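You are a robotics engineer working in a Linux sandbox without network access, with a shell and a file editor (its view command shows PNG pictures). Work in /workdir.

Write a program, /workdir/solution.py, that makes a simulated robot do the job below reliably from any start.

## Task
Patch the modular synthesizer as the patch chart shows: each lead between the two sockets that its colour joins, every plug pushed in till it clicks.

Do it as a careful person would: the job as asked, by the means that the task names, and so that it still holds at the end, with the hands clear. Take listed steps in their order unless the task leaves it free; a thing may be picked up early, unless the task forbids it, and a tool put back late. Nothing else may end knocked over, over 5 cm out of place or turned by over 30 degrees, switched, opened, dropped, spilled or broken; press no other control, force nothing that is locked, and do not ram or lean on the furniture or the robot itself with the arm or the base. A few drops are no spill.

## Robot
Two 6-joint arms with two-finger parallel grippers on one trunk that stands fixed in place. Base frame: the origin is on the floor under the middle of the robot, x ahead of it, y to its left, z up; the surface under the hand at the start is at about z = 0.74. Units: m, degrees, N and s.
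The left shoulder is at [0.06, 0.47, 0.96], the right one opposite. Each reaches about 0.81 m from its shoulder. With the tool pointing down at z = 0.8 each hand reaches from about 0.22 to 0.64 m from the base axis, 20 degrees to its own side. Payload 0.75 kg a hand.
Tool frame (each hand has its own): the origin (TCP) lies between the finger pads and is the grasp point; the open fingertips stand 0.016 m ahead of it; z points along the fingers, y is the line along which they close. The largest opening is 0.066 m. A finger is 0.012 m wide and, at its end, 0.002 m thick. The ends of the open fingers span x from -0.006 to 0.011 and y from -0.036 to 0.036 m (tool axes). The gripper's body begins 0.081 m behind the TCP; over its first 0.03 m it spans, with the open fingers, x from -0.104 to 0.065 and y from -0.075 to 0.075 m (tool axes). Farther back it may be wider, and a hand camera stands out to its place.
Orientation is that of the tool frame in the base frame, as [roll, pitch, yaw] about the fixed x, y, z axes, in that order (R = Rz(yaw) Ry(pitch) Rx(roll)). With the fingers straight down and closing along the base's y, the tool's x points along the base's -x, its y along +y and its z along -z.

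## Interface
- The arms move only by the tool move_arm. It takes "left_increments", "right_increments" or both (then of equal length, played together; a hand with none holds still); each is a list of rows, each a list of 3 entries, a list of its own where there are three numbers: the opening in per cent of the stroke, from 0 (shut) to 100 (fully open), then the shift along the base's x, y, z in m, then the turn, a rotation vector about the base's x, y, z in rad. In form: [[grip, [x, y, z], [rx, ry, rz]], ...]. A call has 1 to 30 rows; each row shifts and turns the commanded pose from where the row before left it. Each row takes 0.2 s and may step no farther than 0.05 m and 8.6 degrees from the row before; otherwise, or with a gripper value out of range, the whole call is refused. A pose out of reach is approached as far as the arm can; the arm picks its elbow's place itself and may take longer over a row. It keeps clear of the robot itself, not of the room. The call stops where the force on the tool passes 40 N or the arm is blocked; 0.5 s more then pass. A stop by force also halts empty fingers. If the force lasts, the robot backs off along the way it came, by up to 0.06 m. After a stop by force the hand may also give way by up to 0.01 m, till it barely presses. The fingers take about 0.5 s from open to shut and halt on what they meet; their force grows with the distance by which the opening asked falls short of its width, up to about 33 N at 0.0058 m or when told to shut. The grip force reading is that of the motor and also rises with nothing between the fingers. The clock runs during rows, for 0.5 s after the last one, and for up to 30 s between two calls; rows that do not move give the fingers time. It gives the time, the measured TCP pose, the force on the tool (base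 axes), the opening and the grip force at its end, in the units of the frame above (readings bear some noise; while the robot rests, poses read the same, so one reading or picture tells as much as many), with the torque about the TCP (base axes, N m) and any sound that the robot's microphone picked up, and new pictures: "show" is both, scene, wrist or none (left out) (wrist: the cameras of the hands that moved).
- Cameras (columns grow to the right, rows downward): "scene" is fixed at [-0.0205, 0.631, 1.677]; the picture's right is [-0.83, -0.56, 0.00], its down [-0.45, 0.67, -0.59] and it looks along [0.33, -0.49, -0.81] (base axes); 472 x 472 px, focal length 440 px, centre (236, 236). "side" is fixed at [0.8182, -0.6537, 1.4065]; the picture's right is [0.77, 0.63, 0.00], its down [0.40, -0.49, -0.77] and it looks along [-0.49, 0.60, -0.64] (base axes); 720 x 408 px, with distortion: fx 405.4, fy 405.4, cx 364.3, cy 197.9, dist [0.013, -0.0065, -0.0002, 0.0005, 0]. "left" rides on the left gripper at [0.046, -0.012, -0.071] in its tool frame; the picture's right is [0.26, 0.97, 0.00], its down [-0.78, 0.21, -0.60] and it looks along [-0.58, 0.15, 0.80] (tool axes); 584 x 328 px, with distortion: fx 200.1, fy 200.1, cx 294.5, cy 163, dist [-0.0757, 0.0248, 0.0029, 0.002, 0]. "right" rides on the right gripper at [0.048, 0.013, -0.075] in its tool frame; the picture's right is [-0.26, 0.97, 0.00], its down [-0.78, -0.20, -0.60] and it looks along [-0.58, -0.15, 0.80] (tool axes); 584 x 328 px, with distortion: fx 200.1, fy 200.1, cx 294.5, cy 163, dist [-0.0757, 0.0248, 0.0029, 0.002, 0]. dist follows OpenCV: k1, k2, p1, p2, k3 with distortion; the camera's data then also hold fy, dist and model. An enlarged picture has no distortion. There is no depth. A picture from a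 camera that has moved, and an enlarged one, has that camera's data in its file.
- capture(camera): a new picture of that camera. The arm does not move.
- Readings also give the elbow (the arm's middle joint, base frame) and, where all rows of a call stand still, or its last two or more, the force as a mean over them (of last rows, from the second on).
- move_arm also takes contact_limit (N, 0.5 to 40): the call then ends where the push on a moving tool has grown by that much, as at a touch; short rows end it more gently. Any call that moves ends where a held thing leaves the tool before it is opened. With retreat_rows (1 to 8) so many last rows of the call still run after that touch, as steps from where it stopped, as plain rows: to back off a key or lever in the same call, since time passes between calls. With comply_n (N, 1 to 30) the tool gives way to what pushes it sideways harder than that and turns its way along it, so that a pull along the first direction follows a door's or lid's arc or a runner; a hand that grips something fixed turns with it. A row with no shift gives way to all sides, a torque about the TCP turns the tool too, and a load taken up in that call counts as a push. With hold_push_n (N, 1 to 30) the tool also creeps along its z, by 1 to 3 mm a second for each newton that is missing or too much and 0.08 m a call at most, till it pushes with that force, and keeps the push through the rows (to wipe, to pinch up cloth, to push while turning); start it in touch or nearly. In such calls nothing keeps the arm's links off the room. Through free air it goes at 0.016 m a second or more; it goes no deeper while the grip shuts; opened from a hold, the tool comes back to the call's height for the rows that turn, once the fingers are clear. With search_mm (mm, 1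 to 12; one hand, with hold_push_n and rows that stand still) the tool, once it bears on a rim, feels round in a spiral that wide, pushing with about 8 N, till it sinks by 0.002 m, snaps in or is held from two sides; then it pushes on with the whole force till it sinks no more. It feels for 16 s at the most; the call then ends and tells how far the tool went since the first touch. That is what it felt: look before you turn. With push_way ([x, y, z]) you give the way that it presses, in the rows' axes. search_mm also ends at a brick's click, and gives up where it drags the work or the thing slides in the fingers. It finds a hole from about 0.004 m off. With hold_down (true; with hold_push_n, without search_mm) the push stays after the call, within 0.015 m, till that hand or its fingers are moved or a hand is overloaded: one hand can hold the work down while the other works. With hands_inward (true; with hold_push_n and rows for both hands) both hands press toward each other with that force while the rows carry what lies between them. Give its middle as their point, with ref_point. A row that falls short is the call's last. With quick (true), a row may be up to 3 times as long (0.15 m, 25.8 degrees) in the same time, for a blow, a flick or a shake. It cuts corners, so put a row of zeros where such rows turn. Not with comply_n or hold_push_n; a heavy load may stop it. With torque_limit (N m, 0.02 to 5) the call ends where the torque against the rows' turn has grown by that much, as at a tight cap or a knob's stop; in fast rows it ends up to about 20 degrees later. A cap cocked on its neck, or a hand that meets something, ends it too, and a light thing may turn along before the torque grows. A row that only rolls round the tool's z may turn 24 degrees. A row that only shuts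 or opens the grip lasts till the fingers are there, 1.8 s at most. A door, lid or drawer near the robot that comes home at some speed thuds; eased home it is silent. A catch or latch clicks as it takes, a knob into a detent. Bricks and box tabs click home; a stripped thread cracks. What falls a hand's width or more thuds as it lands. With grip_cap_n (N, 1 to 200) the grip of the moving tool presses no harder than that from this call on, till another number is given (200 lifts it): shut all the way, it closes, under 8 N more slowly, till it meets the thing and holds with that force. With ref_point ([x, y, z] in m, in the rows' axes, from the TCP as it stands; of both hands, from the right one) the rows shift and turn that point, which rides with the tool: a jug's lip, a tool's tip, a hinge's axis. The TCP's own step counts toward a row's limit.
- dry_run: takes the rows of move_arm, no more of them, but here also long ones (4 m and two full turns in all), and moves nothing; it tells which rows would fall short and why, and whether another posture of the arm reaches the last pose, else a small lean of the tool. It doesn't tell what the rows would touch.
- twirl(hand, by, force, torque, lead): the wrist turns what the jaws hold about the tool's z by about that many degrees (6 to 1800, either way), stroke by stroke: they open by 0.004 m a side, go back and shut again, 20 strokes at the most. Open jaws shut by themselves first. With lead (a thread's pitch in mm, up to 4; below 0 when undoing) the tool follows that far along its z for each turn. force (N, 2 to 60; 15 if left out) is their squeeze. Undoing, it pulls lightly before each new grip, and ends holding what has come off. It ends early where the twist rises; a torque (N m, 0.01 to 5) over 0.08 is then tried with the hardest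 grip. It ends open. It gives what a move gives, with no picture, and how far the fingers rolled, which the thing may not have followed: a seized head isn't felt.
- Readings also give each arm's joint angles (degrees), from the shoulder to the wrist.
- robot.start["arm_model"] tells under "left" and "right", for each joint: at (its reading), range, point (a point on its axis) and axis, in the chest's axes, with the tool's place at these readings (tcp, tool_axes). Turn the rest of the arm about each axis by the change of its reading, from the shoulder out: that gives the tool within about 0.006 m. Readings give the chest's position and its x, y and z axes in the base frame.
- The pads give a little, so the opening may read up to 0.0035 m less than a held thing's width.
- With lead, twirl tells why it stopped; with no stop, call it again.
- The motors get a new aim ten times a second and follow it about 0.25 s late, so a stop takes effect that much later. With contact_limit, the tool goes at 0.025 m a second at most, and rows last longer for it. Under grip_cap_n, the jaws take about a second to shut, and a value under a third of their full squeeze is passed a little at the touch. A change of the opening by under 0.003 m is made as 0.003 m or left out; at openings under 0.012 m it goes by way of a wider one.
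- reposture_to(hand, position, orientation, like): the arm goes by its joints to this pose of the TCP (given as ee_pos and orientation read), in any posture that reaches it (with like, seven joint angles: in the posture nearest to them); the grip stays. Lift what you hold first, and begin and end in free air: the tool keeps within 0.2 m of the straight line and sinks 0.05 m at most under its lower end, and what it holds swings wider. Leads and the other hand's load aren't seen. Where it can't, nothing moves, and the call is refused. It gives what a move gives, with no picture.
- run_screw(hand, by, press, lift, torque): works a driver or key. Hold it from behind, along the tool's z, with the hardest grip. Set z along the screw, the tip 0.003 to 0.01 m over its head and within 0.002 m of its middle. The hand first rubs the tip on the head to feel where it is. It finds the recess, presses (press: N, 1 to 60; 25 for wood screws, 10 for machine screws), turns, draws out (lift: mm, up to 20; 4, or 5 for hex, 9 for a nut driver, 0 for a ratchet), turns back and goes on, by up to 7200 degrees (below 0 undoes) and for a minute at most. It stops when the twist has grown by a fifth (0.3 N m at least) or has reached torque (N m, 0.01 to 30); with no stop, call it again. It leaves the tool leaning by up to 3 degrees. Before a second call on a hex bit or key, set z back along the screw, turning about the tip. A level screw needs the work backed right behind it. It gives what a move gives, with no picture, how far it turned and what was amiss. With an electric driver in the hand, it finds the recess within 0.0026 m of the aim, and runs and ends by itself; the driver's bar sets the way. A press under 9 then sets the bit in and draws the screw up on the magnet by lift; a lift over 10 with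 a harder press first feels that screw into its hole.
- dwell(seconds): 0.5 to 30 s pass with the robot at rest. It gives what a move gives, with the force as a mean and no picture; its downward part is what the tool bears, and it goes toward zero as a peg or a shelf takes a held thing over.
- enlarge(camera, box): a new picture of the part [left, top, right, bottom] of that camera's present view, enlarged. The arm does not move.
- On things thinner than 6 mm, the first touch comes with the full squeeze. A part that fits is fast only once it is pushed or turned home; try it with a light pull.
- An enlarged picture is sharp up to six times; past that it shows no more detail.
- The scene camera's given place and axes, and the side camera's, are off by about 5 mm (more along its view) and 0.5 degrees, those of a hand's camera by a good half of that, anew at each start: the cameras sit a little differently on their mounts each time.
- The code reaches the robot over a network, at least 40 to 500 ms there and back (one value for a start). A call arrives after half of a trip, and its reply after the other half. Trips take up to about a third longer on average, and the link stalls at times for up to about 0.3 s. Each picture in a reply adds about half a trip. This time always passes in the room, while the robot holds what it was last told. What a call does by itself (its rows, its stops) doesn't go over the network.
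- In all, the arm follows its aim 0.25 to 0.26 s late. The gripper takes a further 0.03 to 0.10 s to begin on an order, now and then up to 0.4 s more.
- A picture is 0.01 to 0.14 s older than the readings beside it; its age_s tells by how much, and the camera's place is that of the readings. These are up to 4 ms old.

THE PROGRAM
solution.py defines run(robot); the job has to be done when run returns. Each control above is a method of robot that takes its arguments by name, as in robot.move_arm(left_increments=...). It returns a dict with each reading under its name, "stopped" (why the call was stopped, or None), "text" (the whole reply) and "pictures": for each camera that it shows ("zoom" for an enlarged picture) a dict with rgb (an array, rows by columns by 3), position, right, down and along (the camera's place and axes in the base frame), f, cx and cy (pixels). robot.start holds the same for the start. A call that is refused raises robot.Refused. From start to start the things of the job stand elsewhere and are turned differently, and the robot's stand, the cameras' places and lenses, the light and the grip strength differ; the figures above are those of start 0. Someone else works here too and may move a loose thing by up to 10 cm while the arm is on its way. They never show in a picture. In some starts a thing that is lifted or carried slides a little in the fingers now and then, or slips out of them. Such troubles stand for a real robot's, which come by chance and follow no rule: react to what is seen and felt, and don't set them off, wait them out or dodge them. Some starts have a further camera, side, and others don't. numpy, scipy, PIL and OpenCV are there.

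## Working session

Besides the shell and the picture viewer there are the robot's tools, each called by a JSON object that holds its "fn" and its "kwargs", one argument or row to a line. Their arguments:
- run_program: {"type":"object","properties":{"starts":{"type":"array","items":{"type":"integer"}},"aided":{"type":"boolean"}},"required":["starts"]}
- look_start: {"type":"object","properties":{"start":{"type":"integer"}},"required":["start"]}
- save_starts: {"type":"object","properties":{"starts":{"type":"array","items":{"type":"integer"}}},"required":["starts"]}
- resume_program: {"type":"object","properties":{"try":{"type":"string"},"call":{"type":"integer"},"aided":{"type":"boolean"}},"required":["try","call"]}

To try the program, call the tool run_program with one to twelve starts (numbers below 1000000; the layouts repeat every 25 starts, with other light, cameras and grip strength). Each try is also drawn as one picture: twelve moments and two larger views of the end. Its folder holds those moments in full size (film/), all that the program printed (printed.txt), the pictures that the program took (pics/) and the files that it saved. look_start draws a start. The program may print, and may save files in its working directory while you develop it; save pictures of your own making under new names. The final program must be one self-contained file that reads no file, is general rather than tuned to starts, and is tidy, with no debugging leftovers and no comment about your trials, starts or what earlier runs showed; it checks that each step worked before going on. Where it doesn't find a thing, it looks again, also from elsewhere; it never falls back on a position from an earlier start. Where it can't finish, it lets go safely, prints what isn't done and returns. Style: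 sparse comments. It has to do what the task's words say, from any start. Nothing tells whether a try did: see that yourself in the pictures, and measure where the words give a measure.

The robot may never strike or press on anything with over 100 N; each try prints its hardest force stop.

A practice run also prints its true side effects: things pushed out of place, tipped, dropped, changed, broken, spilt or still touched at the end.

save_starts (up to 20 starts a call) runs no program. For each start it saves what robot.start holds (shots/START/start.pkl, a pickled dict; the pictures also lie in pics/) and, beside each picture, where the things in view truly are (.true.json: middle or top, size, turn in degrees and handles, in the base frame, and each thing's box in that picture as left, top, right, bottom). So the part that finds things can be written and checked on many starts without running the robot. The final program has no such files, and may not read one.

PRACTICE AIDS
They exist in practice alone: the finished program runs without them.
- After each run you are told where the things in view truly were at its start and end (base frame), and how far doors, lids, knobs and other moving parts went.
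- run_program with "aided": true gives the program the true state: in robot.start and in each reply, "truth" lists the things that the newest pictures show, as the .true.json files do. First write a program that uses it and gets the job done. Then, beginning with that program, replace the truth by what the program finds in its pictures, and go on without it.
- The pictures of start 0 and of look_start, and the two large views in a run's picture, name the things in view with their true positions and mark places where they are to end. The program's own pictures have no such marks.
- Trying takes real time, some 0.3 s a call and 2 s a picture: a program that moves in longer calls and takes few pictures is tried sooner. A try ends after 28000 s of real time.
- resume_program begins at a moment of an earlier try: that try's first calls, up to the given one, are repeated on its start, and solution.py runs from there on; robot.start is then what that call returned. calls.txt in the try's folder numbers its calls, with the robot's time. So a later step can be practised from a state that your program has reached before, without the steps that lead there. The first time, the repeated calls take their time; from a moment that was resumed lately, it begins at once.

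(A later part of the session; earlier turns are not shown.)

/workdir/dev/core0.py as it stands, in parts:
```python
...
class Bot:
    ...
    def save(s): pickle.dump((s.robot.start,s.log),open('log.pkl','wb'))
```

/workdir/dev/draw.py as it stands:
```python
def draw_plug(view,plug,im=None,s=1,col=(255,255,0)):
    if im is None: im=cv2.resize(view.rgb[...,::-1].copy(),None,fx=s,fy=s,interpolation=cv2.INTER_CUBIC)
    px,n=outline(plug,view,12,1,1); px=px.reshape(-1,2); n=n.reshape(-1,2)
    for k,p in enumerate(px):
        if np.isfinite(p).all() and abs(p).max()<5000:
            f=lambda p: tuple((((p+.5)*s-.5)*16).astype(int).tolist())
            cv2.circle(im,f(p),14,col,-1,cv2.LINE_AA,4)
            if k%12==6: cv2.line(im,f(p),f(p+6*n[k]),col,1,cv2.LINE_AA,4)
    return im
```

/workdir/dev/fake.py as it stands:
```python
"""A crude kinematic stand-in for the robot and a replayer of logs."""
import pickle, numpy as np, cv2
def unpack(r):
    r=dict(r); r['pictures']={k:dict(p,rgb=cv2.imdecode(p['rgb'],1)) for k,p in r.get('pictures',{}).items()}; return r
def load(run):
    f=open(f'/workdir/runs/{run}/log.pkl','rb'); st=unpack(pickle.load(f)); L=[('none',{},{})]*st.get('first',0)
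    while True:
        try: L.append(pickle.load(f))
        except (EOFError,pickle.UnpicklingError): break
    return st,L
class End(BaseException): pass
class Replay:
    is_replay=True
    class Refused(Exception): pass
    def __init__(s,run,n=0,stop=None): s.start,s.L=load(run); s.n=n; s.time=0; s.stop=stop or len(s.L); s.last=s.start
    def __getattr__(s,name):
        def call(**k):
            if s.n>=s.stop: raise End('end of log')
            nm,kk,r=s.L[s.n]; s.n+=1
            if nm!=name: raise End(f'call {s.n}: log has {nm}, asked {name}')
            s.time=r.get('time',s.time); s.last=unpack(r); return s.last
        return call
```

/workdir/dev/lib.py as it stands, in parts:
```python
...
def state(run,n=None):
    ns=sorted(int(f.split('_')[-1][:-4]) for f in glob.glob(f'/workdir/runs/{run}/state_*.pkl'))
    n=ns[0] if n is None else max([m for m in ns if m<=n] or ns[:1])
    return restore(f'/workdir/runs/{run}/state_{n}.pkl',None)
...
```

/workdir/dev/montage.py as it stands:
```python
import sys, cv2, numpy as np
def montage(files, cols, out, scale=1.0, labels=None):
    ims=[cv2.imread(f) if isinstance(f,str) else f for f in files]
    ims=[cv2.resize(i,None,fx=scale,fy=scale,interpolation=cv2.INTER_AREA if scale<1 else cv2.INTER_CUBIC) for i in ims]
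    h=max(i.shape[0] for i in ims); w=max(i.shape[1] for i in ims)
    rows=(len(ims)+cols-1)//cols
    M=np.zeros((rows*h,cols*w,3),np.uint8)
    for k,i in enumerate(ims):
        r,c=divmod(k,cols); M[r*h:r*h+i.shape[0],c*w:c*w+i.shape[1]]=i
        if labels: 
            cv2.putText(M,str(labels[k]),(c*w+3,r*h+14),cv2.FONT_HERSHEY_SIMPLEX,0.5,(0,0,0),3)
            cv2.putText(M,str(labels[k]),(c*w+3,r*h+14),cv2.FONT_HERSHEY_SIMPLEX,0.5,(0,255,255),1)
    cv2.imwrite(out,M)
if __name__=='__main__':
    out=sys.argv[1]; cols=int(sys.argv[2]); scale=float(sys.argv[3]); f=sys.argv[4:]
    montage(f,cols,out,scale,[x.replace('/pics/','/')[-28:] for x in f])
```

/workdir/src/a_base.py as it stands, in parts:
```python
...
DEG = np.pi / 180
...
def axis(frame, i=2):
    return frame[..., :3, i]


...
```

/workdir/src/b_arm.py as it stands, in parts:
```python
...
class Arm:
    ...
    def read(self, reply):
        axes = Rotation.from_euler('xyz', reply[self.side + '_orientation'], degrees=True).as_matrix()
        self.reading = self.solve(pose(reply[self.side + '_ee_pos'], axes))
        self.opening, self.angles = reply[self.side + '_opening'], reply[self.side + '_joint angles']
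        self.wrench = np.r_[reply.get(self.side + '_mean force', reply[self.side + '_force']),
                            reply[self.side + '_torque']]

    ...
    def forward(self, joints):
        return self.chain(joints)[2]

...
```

```bash
cd /workdir; ls runs/033_start205; ls runs/033_start205/pics | wc -l; cat runs/033_start205/printed.txt | head -40; sed -n 150,240p runs/033_start205/calls.txt | cut -c1-150
```

```text
calls.txt
film
film.png
pics
printed.txt
solution.py
524
yellow lead: no loose yellow plug was found
yellow lead: the left arm fell short: stopped in row 7 (left hand): the arm was blocked (hand on something outside); the commanded pose is now the measured one
yellow lead: the right arm fell short: stopped in row 28 (right hand): the arm was blocked; the commanded pose is now the measured one
yellow lead: the yellow plug is not where it was
yellow lead: the yellow plug is not where it was
yellow lead: the yellow plug is not where it was
orange lead: the orange plug is not where it was
yellow lead: the yellow plug is not where it was
yellow lead: the yellow plug is not where it was
yellow lead: the yellow plug is not where it was
yellow lead: the left hand missed the plug
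yellow lead: the yellow plug is not where it was
yellow lead: no steady view of the yellow plug
yellow lead: the yellow plug is not where it was
yellow lead: the yellow plug is not where it was
yellow lead: no steady view of the yellow plug
yellow lead: the yellow plug is not where it was
yellow lead: the yellow plug is not where it was
yellow lead: no steady view of the yellow plug
Not patched: yellow.
150 368.7 s move_arm
151 371.7 s move_arm
152 373.3 s move_arm
153 374.6 s move_arm
154 376.2 s move_arm
155 379.2 s move_arm
156 381.7 s move_arm
157 381.8 s enlarge
158 389.1 s move_arm
159 389.2 s enlarge
160 390.9 s move_arm
161 392.5 s move_arm
162 393.7 s move_arm
163 394.9 s move_arm
164 396.6 s move_arm
165 396.9 s enlarge
166 400.1 s move_arm
167 406.9 s move_arm
168 407.4 s enlarge
169 414.8 s move_arm
170 419.0 s move_arm
171 419.1 s enlarge
172 420.9 s move_arm
173 421.9 s move_arm
174 423.3 s move_arm
175 426.4 s move_arm
176 429.4 s move_arm
177 432.4 s move_arm
178 435.4 s move_arm
179 437.0 s move_arm
180 438.3 s move_arm
181 439.9 s move_arm
182 442.9 s move_arm
183 445.5 s move_arm
184 447.2 s move_arm
185 449.0 s move_arm
186 450.8 s move_arm
187 457.1 s move_arm
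188 457.2 s enlarge
189 459.5 s move_arm
190 460.9 s move_arm
191 462.1 s move_arm
192 464.0 s move_arm
193 464.1 s enlarge
194 471.6 s move_arm
195 473.8 s move_arm
196 473.9 s enlarge
197 476.3 s move_arm
198 483.9 s move_arm
199 484.7 s move_arm
200 484.8 s enlarge
201 492.5 s move_arm
202 493.9 s move_arm
203 494.0 s enlarge
204 495.5 s move_arm
205 497.1 s move_arm
206 498.2 s move_arm
207 499.4 s move_arm
208 500.6 s move_arm
209 502.2 s move_arm
210 502.3 s enlarge
211 510.2 s move_arm
212 512.3 s move_arm
213 513.9 s move_arm
214 515.9 s move_arm
215 518.4 s move_arm
216 521.0 s move_arm
217 522.7 s move_arm
218 523.9 s dwell
219 526.2 s move_arm
220 527.3 s dwell
221 528.2 s reposture_to
222 529.4 s move_arm
223 530.2 s reposture_to
224 536.5 s move_arm
225 537.7 s dwell
226 538.9 s reposture_to
227 543.0 s move_arm
228 545.9 s move_arm
229 547.1 s move_arm
230 549.0 s move_arm
231 555.6 s move_arm
232 556.4 s reposture_to
233 558.2 s move_arm
234 558.7 s enlarge
235 559.8 s enlarge
236 561.0 s enlarge
237 562.3 s enlarge
238 568.7 s move_arm
239 568.8 s enlarge
240 570.5 s dwell
```

```bash
cd /workdir; ls runs/033_start205/pics | grep png | awk 'NR>60 && NR<140' | tr '\n' ' '; ls runs/033_start205/film; cat dev/lib.py | head -80
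```

```text
194_zoom.png 200_zoom.png 202_left.png 204_zoom.png 207_zoom.png 221_right.png 223_left.png 226_zoom.png 231_zoom.png 234_zoom.png 239_zoom.png 242_zoom.png 249_zoom.png 252_left.png 253_left.png 254_left.png 255_left.png 256_left.png 257_left.png 264_right.png 274_left.png 275_zoom.png 276_zoom.png 277_zoom.png 278_zoom.png 281_zoom.png 284_left.png 285_zoom.png 287_zoom.png 289_left.png 290_zoom.png 293_zoom.png 295_left.png 297_zoom.png 302_zoom.png 305_zoom.png 309_zoom.png 311_zoom.png 318_zoom.png 319_left.png 320_left.png 322_zoom.png 328_zoom.png 330_zoom.png 332_right.png 333_zoom.png 336_zoom.png 351_zoom.png 353_zoom.png 360_zoom.png 363_right.png 364_zoom.png 367_zoom.png 381_left.png 383_zoom.png 389_zoom.png 392_zoom.png 395_zoom.png 399_zoom.png 406_zoom.png 407_left.png 408_zoom.png 410_zoom.png 413_right.png 414_zoom.png 418_zoom.png 432_left.png 433_zoom.png 435_zoom.png 440_zoom.png 443_zoom.png 445_zoom.png 447_zoom.png 453_zoom.png 455_right.png 456_zoom.png 459_zoom.png 475_left.png 476_zoom.png 00_0s.png
01_35s.png
02_95s.png
03_146s.png
04_210s.png
05_343s.png
06_484s.png
07_749s.png
08_883s.png
09_1038s.png
10_1285s.png
11_1447s.png
"""from lib import *: all of src plus the harness, for offline work"""
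import glob,sys,os,pickle
sys.path.insert(0,'/workdir/dev')
exec(''.join(open(f).read() for f in sorted(glob.glob('/workdir/src/[a-z]_*.py'))).replace('def run(robot):','def real_run(robot):'))
exec(open('/workdir/dev/harness.py').read())
exec(open('/workdir/dev/draw.py').read())
from fake import load,unpack,Replay,End
from montage import montage
def note(*a):
    if os.environ.get('ECHO'): print(*[('%.2f' % x) if isinstance(x, float) else str(x) for x in a])
def state(run,n=None):
    ns=sorted(int(f.split('_')[-1][:-4]) for f in glob.glob(f'/workdir/runs/{run}/state_*.pkl'))
    n=ns[0] if n is None else max([m for m in ns if m<=n] or ns[:1])
    return restore(f'/workdir/runs/{run}/state_{n}.pkl',None)
def views(run,J=None,first=0):
    """(call number, arm side, View, zoomed) of all wrist pictures"""
    st,L=load(run); J=J or state(run); cast={}
    for i,(n,k,r) in enumerate(L,1):
        if 'left_ee_pos' in r:
            for a in J.arms: a.read(r)
        for c in('left','right'):
            if c in r.get('pictures',{}) and c not in cast: cast[c]=colour_cast(unpack(r)['pictures'][c]['rgb'])
        if i<first: continue
        for c,p in unpack(r)['pictures'].items():
            side=k['camera'] if c=='zoom' else c
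            if side in('left','right'):
                a=getattr(J,side); yield i,side,View(p,a.tool@a.mount,getattr(a,'cast',0) or cast.get(side,0)),c=='zoom'
def true_plug(t):
    d=np.array([np.sin(t['yaw']*DEG),-np.cos(t['yaw']*DEG),0]); 
    return d
```

```bash
cd /workdir/dev; cat montage.py; python3 - <<'E'
import cv2,numpy as np
from PIL import Image, ImageDraw
ns='202_left 221_right 223_left 226_zoom 231_zoom 234_zoom 239_zoom 242_zoom 249_zoom 252_left 253_left 254_left 255_left 256_left 257_left 264_right 274_left 275_zoom'.split()
W,H=584,328
s=0.8
im=Image.new('RGB',(int(W*s)*3,int(H*s)*6))
for i,n in enumerate(ns):
    p=Image.open(f'/workdir/runs/033_start205/pics/{n}.png').resize((int(W*s),int(H*s)))
    ImageDraw.Draw(p).text((4,4),n,fill=(255,255,0))
    im.paste(p,((i%3)*int(W*s),(i//3)*int(H*s)))
im.save('/workdir/view/m1.png')
E
```

```text
import sys, cv2, numpy as np
def montage(files, cols, out, scale=1.0, labels=None):
    ims=[cv2.imread(f) if isinstance(f,str) else f for f in files]
    ims=[cv2.resize(i,None,fx=scale,fy=scale,interpolation=cv2.INTER_AREA if scale<1 else cv2.INTER_CUBIC) for i in ims]
    h=max(i.shape[0] for i in ims); w=max(i.shape[1] for i in ims)
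    rows=(len(ims)+cols-1)//cols
    M=np.zeros((rows*h,cols*w,3),np.uint8)
    for k,i in enumerate(ims):
        r,c=divmod(k,cols); M[r*h:r*h+i.shape[0],c*w:c*w+i.shape[1]]=i
        if labels: 
            cv2.putText(M,str(labels[k]),(c*w+3,r*h+14),cv2.FONT_HERSHEY_SIMPLEX,0.5,(0,0,0),3)
            cv2.putText(M,str(labels[k]),(c*w+3,r*h+14),cv2.FONT_HERSHEY_SIMPLEX,0.5,(0,255,255),1)
    cv2.imwrite(out,M)
if __name__=='__main__':
    out=sys.argv[1]; cols=int(sys.argv[2]); scale=float(sys.argv[3]); f=sys.argv[4:]
    montage(f,cols,out,scale,[x.replace('/pics/','/')[-28:] for x in f])
```

View /workdir/view/m1.png

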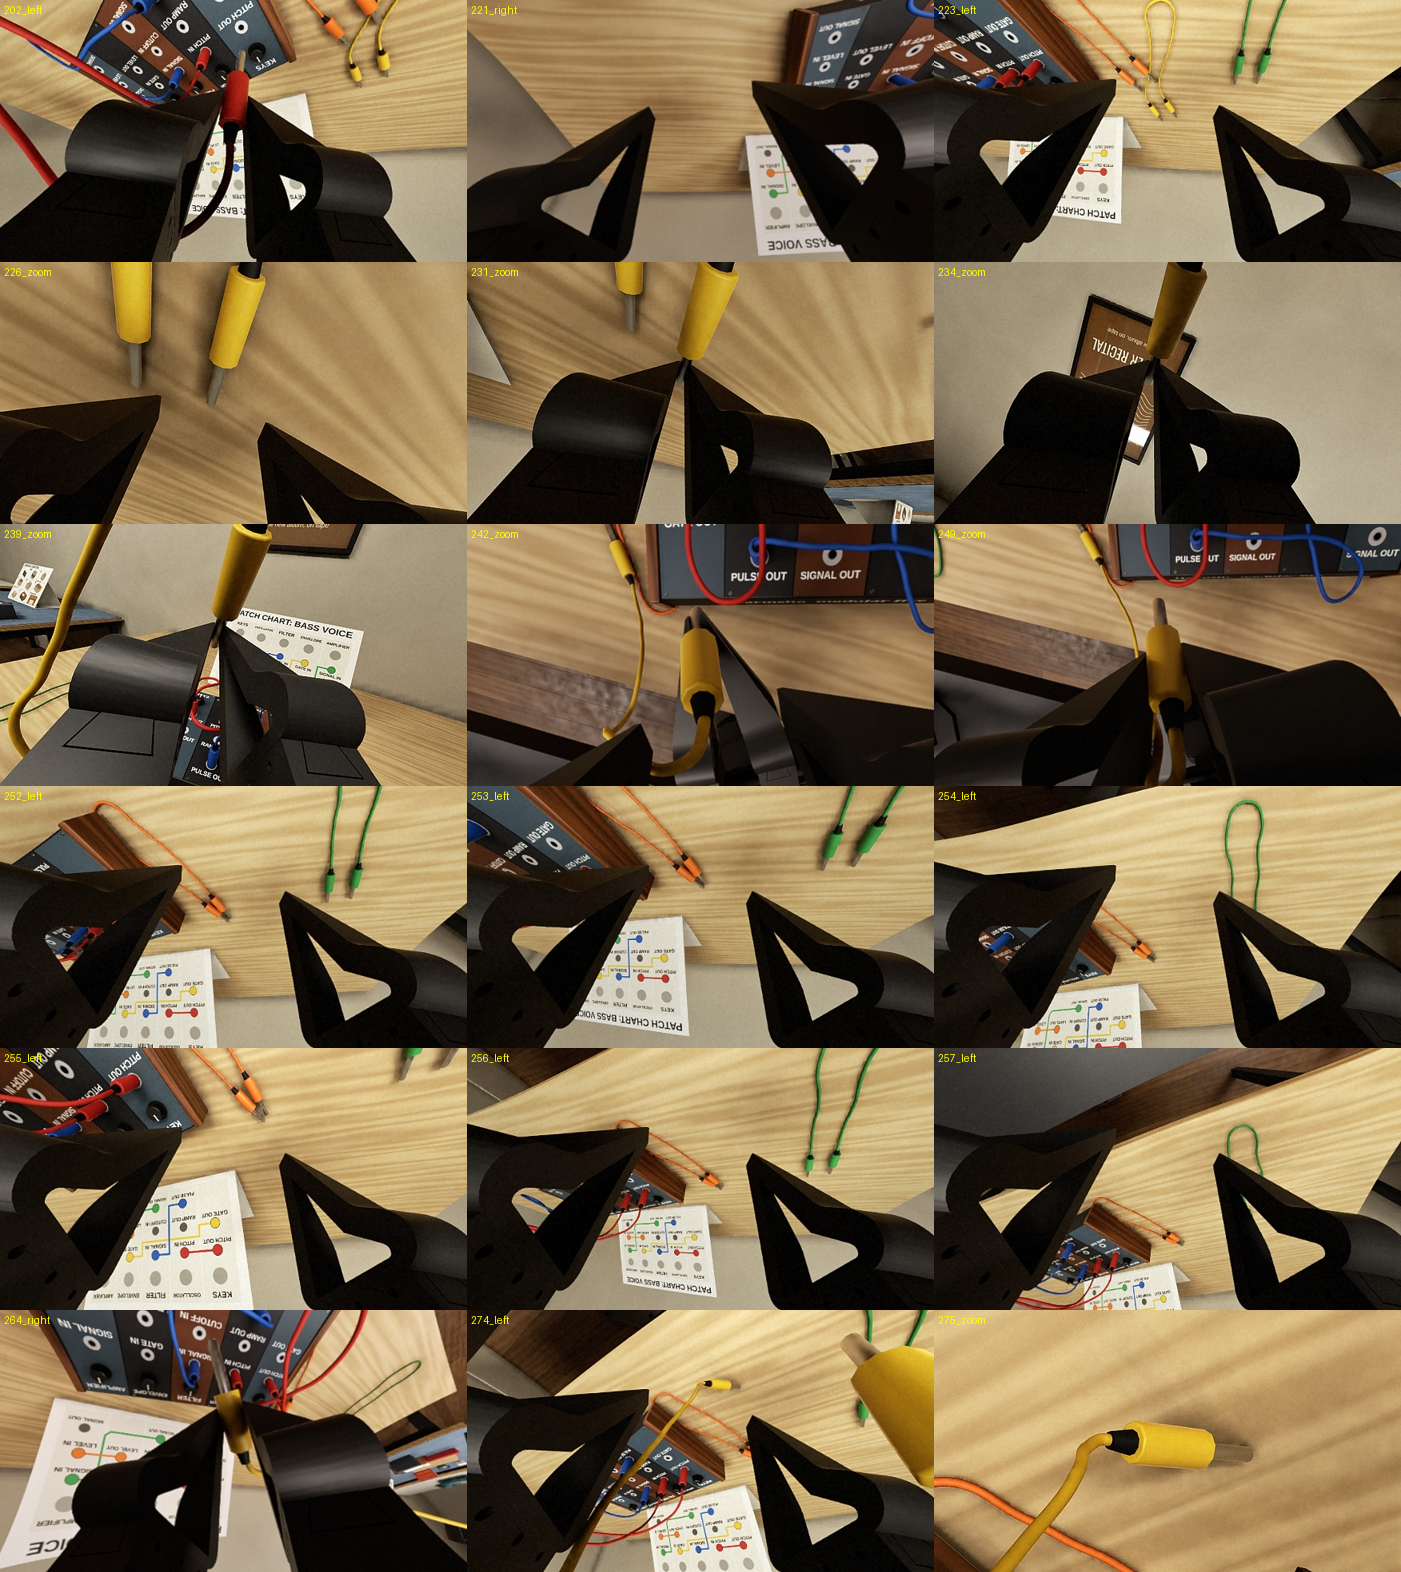

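```bash
cd /workdir/dev; cat > fp.py <<'E'
"""fp.py RUN from to cols scale: montage of a final build's pictures"""
import sys,glob,os
from montage import montage
run,a,b,cols,s=sys.argv[1],int(sys.argv[2]),int(sys.argv[3]),int(sys.argv[4]),float(sys.argv[5])
fs=sorted(glob.glob(f'/workdir/runs/{run}/pics/*.png'),key=lambda f:int(os.path.basename(f).split('_')[0]))
fs=[f for f in fs if a<=int(os.path.basename(f).split('_')[0])<=b]
montage(fs,cols,'/workdir/view/m1.png',s,[os.path.basename(f)[:-4] for f in fs]); print(len(fs))
E
python3 fp.py 033_start205 276 336 3 0.8
```

```text
25
```

View /workdir/view/m1.png

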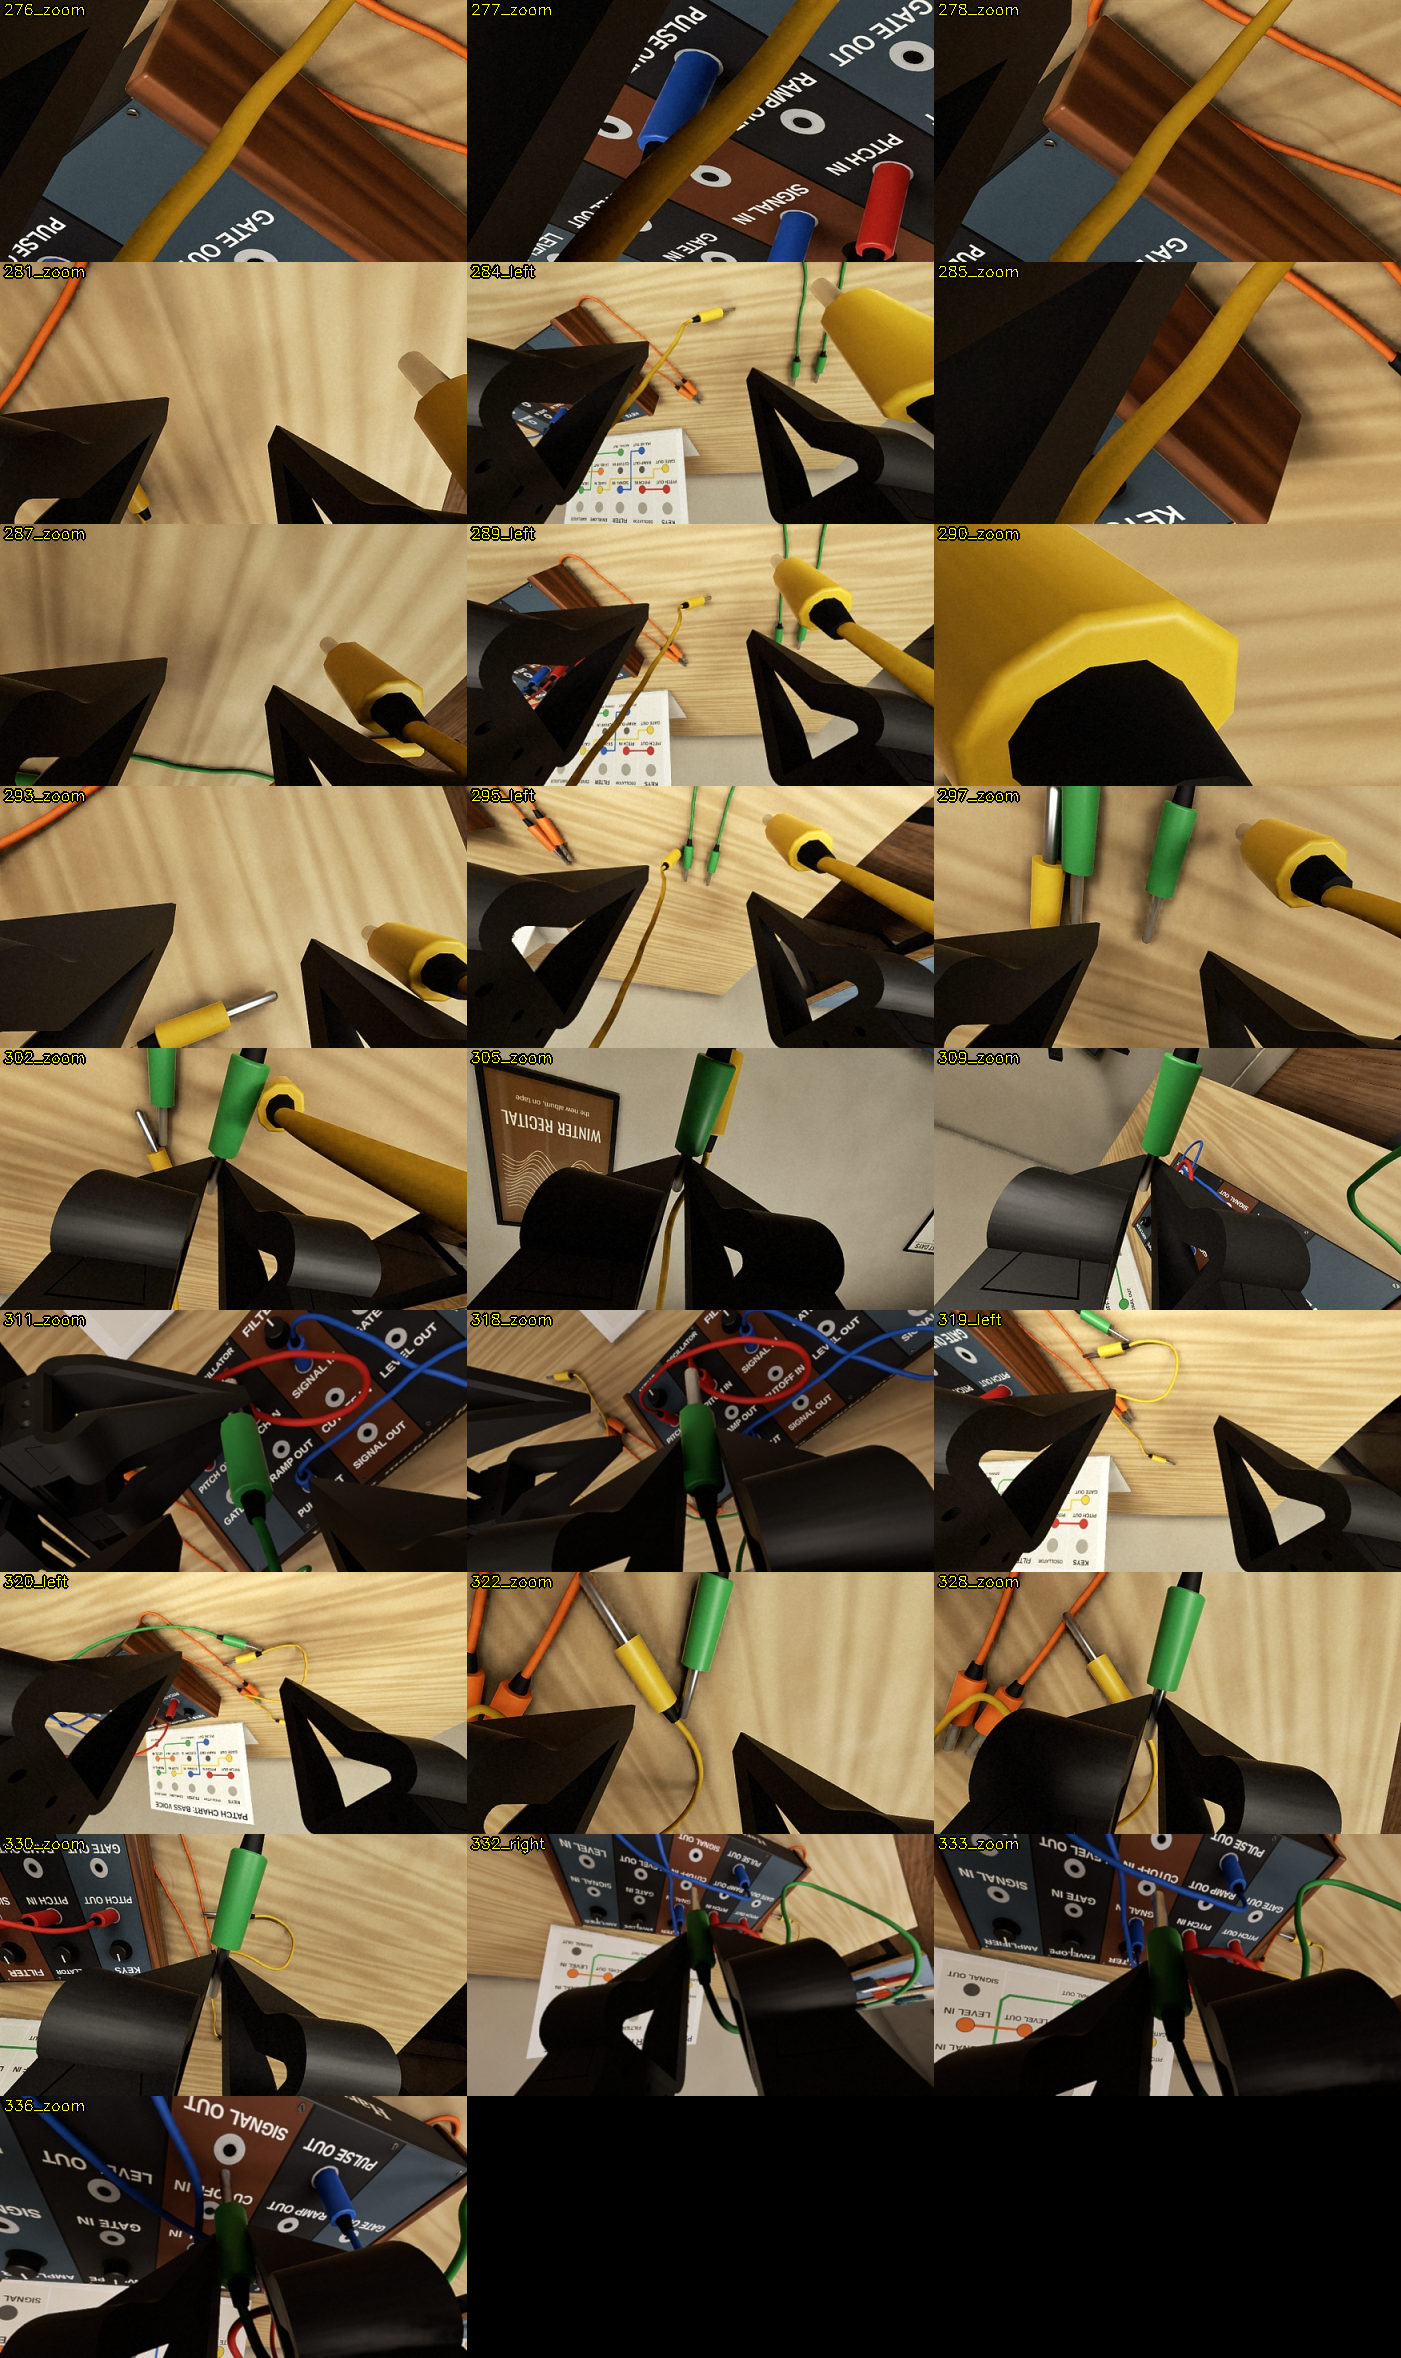

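```bash
cd /workdir/dev; export OMP_NUM_THREADS=1; grep -h "handover plan" ../runs/032_start15[46]/notes.txt | head -5; python3 - <<'E'
from lib import *
import re
rows=[]
for run in sorted(glob.glob('/workdir/runs/03[012]_start*')):
    name=os.path.basename(run)
    if not os.path.exists(run+'/notes.txt'): continue
    try: J=state(name)
    except Exception as e: continue
    L=open(run+'/notes.txt').read().split('\n')
    for i,l in enumerate(L):
        if 'handover plan' in l:
            nums=[float(x) for x in re.findall(r'-?\d+\.?\d*(?:e-?\d+)?',l.split('handover plan')[1])]
            g=np.array(nums[-12:-6])*DEG; t=np.array(nums[-6:])*DEG
            side=None
            for m in L[i+1:i+12]:
                if 'in hand' in m: side=m.split('in hand')[1].split()[0]; break
            if side is None: continue
            a=getattr(J,side); T=a.forward(g)
            rows.append((name,side,nums[3],nums[4],nums[-13],*axis(T),*axis(T,1)))
rows=np.array(rows,object)
z=rows[:,7].astype(float)
print(len(rows),np.histogram(z,bins=np.arange(-1,1.01,0.1)))
for r in rows[np.argsort(-z)][:25]: print(r[0],r[1],np.round(r[2:].astype(float),2))
E
```

```text
[44 128s] handover plan [-12.91  63.04  -1.11] [-28.76  13.79  24.37 177.72] 0.98 [40.73 12.81 90.22 17.83 57.55 66.67] [-75.4   53.45  32.71  30.73  65.28 126.1 ]
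[85 213s] handover plan [-38.35  39.5  -20.13] [-28.06  17.47  22.17 175.34] 0.98 [43.85  7.43 98.86  8.97 53.92 74.26] [-79.74  55.5   35.61  40.01  60.16 113.51]
[129 307s] handover plan [ -6.62  41.64 -14.05] [-30.19  16.4   24.04 176.96] 0.57 [36.73 11.94 93.9  21.24 56.97 62.68] [-76.4   55.6   34.79  38.66  57.34 119.75]
[171 395s] handover plan [-9.89 44.78 -8.52] [-27.1   15.54  23.94 177.27] 0.59 [37.86 12.04 92.36 19.35 58.06 61.86] [-77.46  56.11  33.26  41.14  60.45 116.61]
[217 491s] handover plan [ -0.94 -11.04  -4.28] [ -2.33  19.61 -25.98 180.15] 0.47 [-48.04  45.62  42.98 -24.18  79.11 -50.38] [ 75.86  38.97  61.49 -48.73  74.22 -89.94]
132 (array([20, 90,  5,  4,  1,  2,  5,  5,  0,  0,  0,  0,  0,  0,  0,  0,  0,  0,  0,  0]), array([-1. , -0.9, -0.8, -0.7, -0.6, -0.5, -0.4, -0.3, -0.2, -0.1, -0. ,  0.1,  0.2,  0.3,  0.4,  0.5,  0.6,  0.7,  0.8,  0.9,  1. ]))
032_start173 right [-10.05   4.59   1.41   0.32   0.9   -0.3    0.13   0.27   0.95]
032_start157 right [-5.07 17.74  0.62  0.03  0.95 -0.3   0.32  0.27  0.91]
032_start150 left [-0.64 27.99  0.87  0.1  -0.95 -0.3  -0.45  0.22 -0.86]
032_start156 right [11.58 23.24  0.72 -0.15  0.94 -0.3   0.32  0.33  0.89]
032_start152 left [-6.38 23.94  0.55 -0.14 -0.94 -0.3  -0.35  0.33 -0.88]
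032_start151 left [-15.4   25.78   0.84  -0.2   -0.93  -0.3   -0.34   0.36  -0.87]
032_start152 left [-6.84 31.88  1.26  0.08 -0.95 -0.3  -0.5   0.22 -0.84]
032_start151 right [-12.82  10.53   1.02   0.24   0.92  -0.3    0.23   0.25   0.94]
032_start162 left [ 4.3  24.6   1.95  0.32 -0.9  -0.3  -0.42  0.15 -0.89]
032_start173 right [-18.91   6.86   0.87   0.2    0.9   -0.38   0.23   0.33   0.92]
032_start165 left [-9.74 18.91  0.21 -0.31 -0.82 -0.49 -0.19  0.56 -0.81]
032_start169 left [-5.94 20.25  0.23 -0.27 -0.83 -0.5  -0.24  0.55 -0.8 ]
032_start158 right [16.16 17.21  0.28 -0.54  0.66 -0.52  0.06  0.65  0.76]
032_start162 left [-12.61  20.94   0.24  -0.26  -0.75  -0.61  -0.15   0.65  -0.74]
032_start156 left [-7.48 19.28  0.26 -0.23 -0.75 -0.62 -0.17  0.66 -0.74]
032_start158 right [16.92 17.32  0.31 -0.24  0.74 -0.63  0.05  0.65  0.76]
032_start150 left [ 0.84 19.64  0.2  -0.01 -0.72 -0.69 -0.26  0.67 -0.69]
032_start158 left [ 8.12 20.23  0.21 -0.21 -0.61 -0.76 -0.31  0.78 -0.54]
032_start158 right [-36.51   9.55   0.57  -0.39   0.51  -0.76   0.61   0.77   0.2 ]
032_start156 right [-5.72 19.77  0.19 -0.25  0.6  -0.76  0.27  0.8   0.53]
032_start156 right [-8.64 19.44  0.19 -0.24  0.59 -0.77  0.3   0.8   0.51]
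032_start157 left [-2.21 17.94  0.11  0.04 -0.63 -0.78 -0.17  0.76 -0.62]
032_start158 left [13.83 20.34  0.22 -0.16 -0.56 -0.81 -0.37  0.8  -0.47]
032_start173 left [ 7.23 20.11  0.2  -0.27 -0.5  -0.82 -0.27  0.86 -0.43]
032_start151 left [ 0.74 19.78  0.18 -0.26 -0.47 -0.84 -0.17  0.88 -0.44]
```

```bash
cd /workdir/runs/033_start205/pics; for n in 231_zoom 234_zoom 239_zoom 242_zoom 249_zoom; do python3 -c "
import json,numpy as np
j=json.load(open('$n.json'))
r,d,a=[np.array(j[k]) for k in('right','down','along')]
print('$n',np.round(j['position'],3),'along',a.round(2),'down',d.round(2),'toolz',(0.8*a-0.6*d).round(2))"; done; cd ..; grep -n "synth" -r /workdir/shots/5/*scene*.true.json /workdir/shots/5/pics/*scene*.true.json 2>/dev/null | cut -c1-400 | head -3; cat /workdir/dev/fake.py /workdir/dev/rp.py | head -80
```

```text
231_zoom [0.626 0.31  0.858] along [ 0.71  0.41 -0.57] down [0.42 0.4  0.81] toolz [ 0.32  0.09 -0.94]
234_zoom [0.449 0.288 1.342] along [ 0.95 -0.05  0.3 ] down [-0.26  0.41  0.88] toolz [ 0.92 -0.29 -0.28]
239_zoom [ 0.263 -0.005  1.043] along [ 0.83  0.35 -0.43] down [-0.34 -0.29 -0.89] toolz [0.87 0.46 0.19]
242_zoom [ 0.354 -0.014  1.18 ] along [-0.46  0.12 -0.88] down [-0.87 -0.26  0.42] toolz [ 0.15  0.25 -0.96]
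249_zoom [0.367 0.003 1.133] along [-0.48  0.09 -0.88] down [-0.86 -0.23  0.45] toolz [ 0.14  0.2  -0.97]
/workdir/shots/5/pics/000_scene.true.json:1:{"time_s": 0.0, "things": [{"name": "red synthesizer lead", "centre": [0.441, -0.269, 0.743], "corners": [[0.348, -0.279, 0.742], [0.55, -0.297, 0.747], [0.553, -0.253, 0.747], [0.346, -0.25, 0.742]], "top_z": 0.747, "box": [118, 159, 191, 191]}, {"name": "red synthesizer plug", "centre": [0.589, -0.255, 0.747], "size": [0.015, 0.015, 0.076], "yaw": 87.0
"""A crude kinematic stand-in for the robot and a replayer of logs."""
import pickle, numpy as np, cv2
def unpack(r):
    r=dict(r); r['pictures']={k:dict(p,rgb=cv2.imdecode(p['rgb'],1)) for k,p in r.get('pictures',{}).items()}; return r
def load(run):
    f=open(f'/workdir/runs/{run}/log.pkl','rb'); st=unpack(pickle.load(f)); L=[('none',{},{})]*st.get('first',0)
    while True:
        try: L.append(pickle.load(f))
        except (EOFError,pickle.UnpicklingError): break
    return st,L
class End(BaseException): pass
class Replay:
    is_replay=True
    class Refused(Exception): pass
    def __init__(s,run,n=0,stop=None): s.start,s.L=load(run); s.n=n; s.time=0; s.stop=stop or len(s.L); s.last=s.start
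    def __getattr__(s,name):
        def call(**k):
            if s.n>=s.stop: raise End('end of log')
            nm,kk,r=s.L[s.n]; s.n+=1
            if nm!=name: raise End(f'call {s.n}: log has {nm}, asked {name}')
            s.time=r.get('time',s.time); s.last=unpack(r); return s.last
        return call
import sys,time,importlib.util,numpy as np
from fake import *
sp=importlib.util.spec_from_file_location('sol','/workdir/solution.py'); m=importlib.util.module_from_spec(sp); sp.loader.exec_module(m)
R=Replay(sys.argv[1],stop=int(sys.argv[2]) if len(sys.argv)>2 else None); t=time.time()
R.L=[x for x in R.L if not (x[0]=='enlarge' and x[1]['camera'] in('side','scene'))]; R.stop=len(R.L)
try: m.run(R)
except End as e: print('END',e)
print(sys.argv[1],'calls',R.n,'of',len(R.L),'cpu',round(time.time()-t))
```

```bash
cd /workdir/dev; export OMP_NUM_THREADS=1; ls -d ../runs/*_start{5,30,55,105,130,155,180} 2>/dev/null; cat harness.py | head -90; grep -o '"name": "modular[^}]*' ../shots/5/pics/000_scene.true.json | cut -c1-200;  grep -o '"name": "synth[^}]*' ../shots/5/pics/000_scene.true.json | cut -c1-200
```

```text
../runs/016_start30
../runs/018_start55
../runs/020_start105
../runs/025_start105


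# ======== development harness ========
import pickle, time, traceback, os
np.set_printoptions(precision=2, suppress=True, linewidth=220)


def _pack(reply):
    out = dict(reply)
    out['pictures'] = {k: dict(p, rgb=cv2.imencode('.png', np.ascontiguousarray(p['rgb']))[1]) for k, p in reply.get('pictures', {}).items()}
    return out


class Recorder:
    def __init__(self, robot):
        self.inner, self.start, self.Refused, self.n, self.time = robot, robot.start, robot.Refused, globals().get('FIRST', 0), 0
        self.file = open('log.pkl', 'wb'); pickle.dump(dict(_pack(robot.start), first=self.n), self.file)
        self.last = robot.start

    def __getattr__(self, name):
        def call(**k):
            r = getattr(self.inner, name)(**k); self.n += 1
            pickle.dump((name, k, _pack(r)), self.file); self.file.flush()
            self.time = r.get('time', self.time); self.last = r
            x = [l for l in r['text'].split('\n') if not l.startswith(('left_', 'right_', 'chest', 'time', 'left joints', 'right joints', 'truth'))]
            if x and name == 'move_arm': note('#', r['stopped'], [l[:400] for l in x])
            return r
        return call


_REC = [None]
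def note(*a):
    r = _REC[0]
    line = ' '.join([('[%d %.0fs]' % (r.n, r.time)) if r else ''] + [('%.2f' % x) if isinstance(x, float) else str(x) for x in a])
    with open('notes.txt', 'a') as f: f.write(line + '\n')
    if os.environ.get('ECHO'): print(line)


def checkpoint(job):
    if not hasattr(job.robot, 'file'): return
    r = job.robot; job.robot = None
    pickle.dump({k: v for k, v in job.__dict__.items()} if False else _plain(job), open('state_%d.pkl' % r.n, 'wb')); job.robot = r
    note('checkpoint')


def _plain(x, memo=None):
    memo = {} if memo is None else memo
    if id(x) in memo: return memo[id(x)]
    if type(x).__module__ == Rig.__module__:
        out = memo[id(x)] = {'__class__': type(x).__name__}
        out.update({k: _plain(v, memo) for k, v in x.__dict__.items() if k != 'rgb'}); return out
    if isinstance(x, list): return [_plain(v, memo) for v in x]
    if isinstance(x, dict): return {k: _plain(v, memo) for k, v in x.items()}
    return x


def _rich(x, memo):
    if id(x) in memo: return memo[id(x)]
    if isinstance(x, dict) and '__class__' in x:
        out = memo[id(x)] = object.__new__(globals()[x['__class__']])
        out.__dict__.update({k: _rich(v, memo) for k, v in x.items() if k != '__class__'}); return out
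    if isinstance(x, list): return [_rich(v, memo) for v in x]
    if isinstance(x, dict): return {k: _rich(v, memo) for k, v in x.items()}
    return x


def restore(path, robot):
    job = _rich(pickle.load(open(path, 'rb')), {}); job.robot = robot
    return job


def snap(job, point, half=0.2):
    if not hasattr(job.robot, 'file'): return
    """Outside pictures for the developer."""
    for cam in (['side'] if 'side' in _CAMS else ['scene']):
        v = View(_CAMS[cam], camera_pose(_CAMS[cam])); u = v.project(np.array([point]))[0]; r = v.f[0] * half / norm(point - place(v.pose))
        box = np.r_[np.clip(u - r, 0, v.size - 10), np.clip(u + r, 10, v.size)].astype(int).tolist()
        p = job.robot.enlarge(camera=cam, box=box)['pictures']['zoom']
        cv2.imwrite('snap_%03d_%s.jpg' % (job.robot.n, cam), p['rgb'][..., ::-1])


_CAMS = {}
def run(robot):
    _REC[0] = rec = robot if type(robot).__name__ in ('Replay', 'Sim') else Recorder(robot)
    _CAMS.update(robot.start['pictures'] if 'CAMS' not in globals() else CAMS)
    try:
        experiment(rec)
    except Exception:
        note(traceback.format_exc()); print(traceback.format_exc().split('\n')[-2])
"name": "modular synthesizer", "centre": [0.504, -0.012, 0.771], "size": [0.354, 0.216, 0.062], "yaw": -77.0, "tilt": 0, "foot_top_z": [0.74, 0.802], "box": [102, 170, 262, 304]
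```

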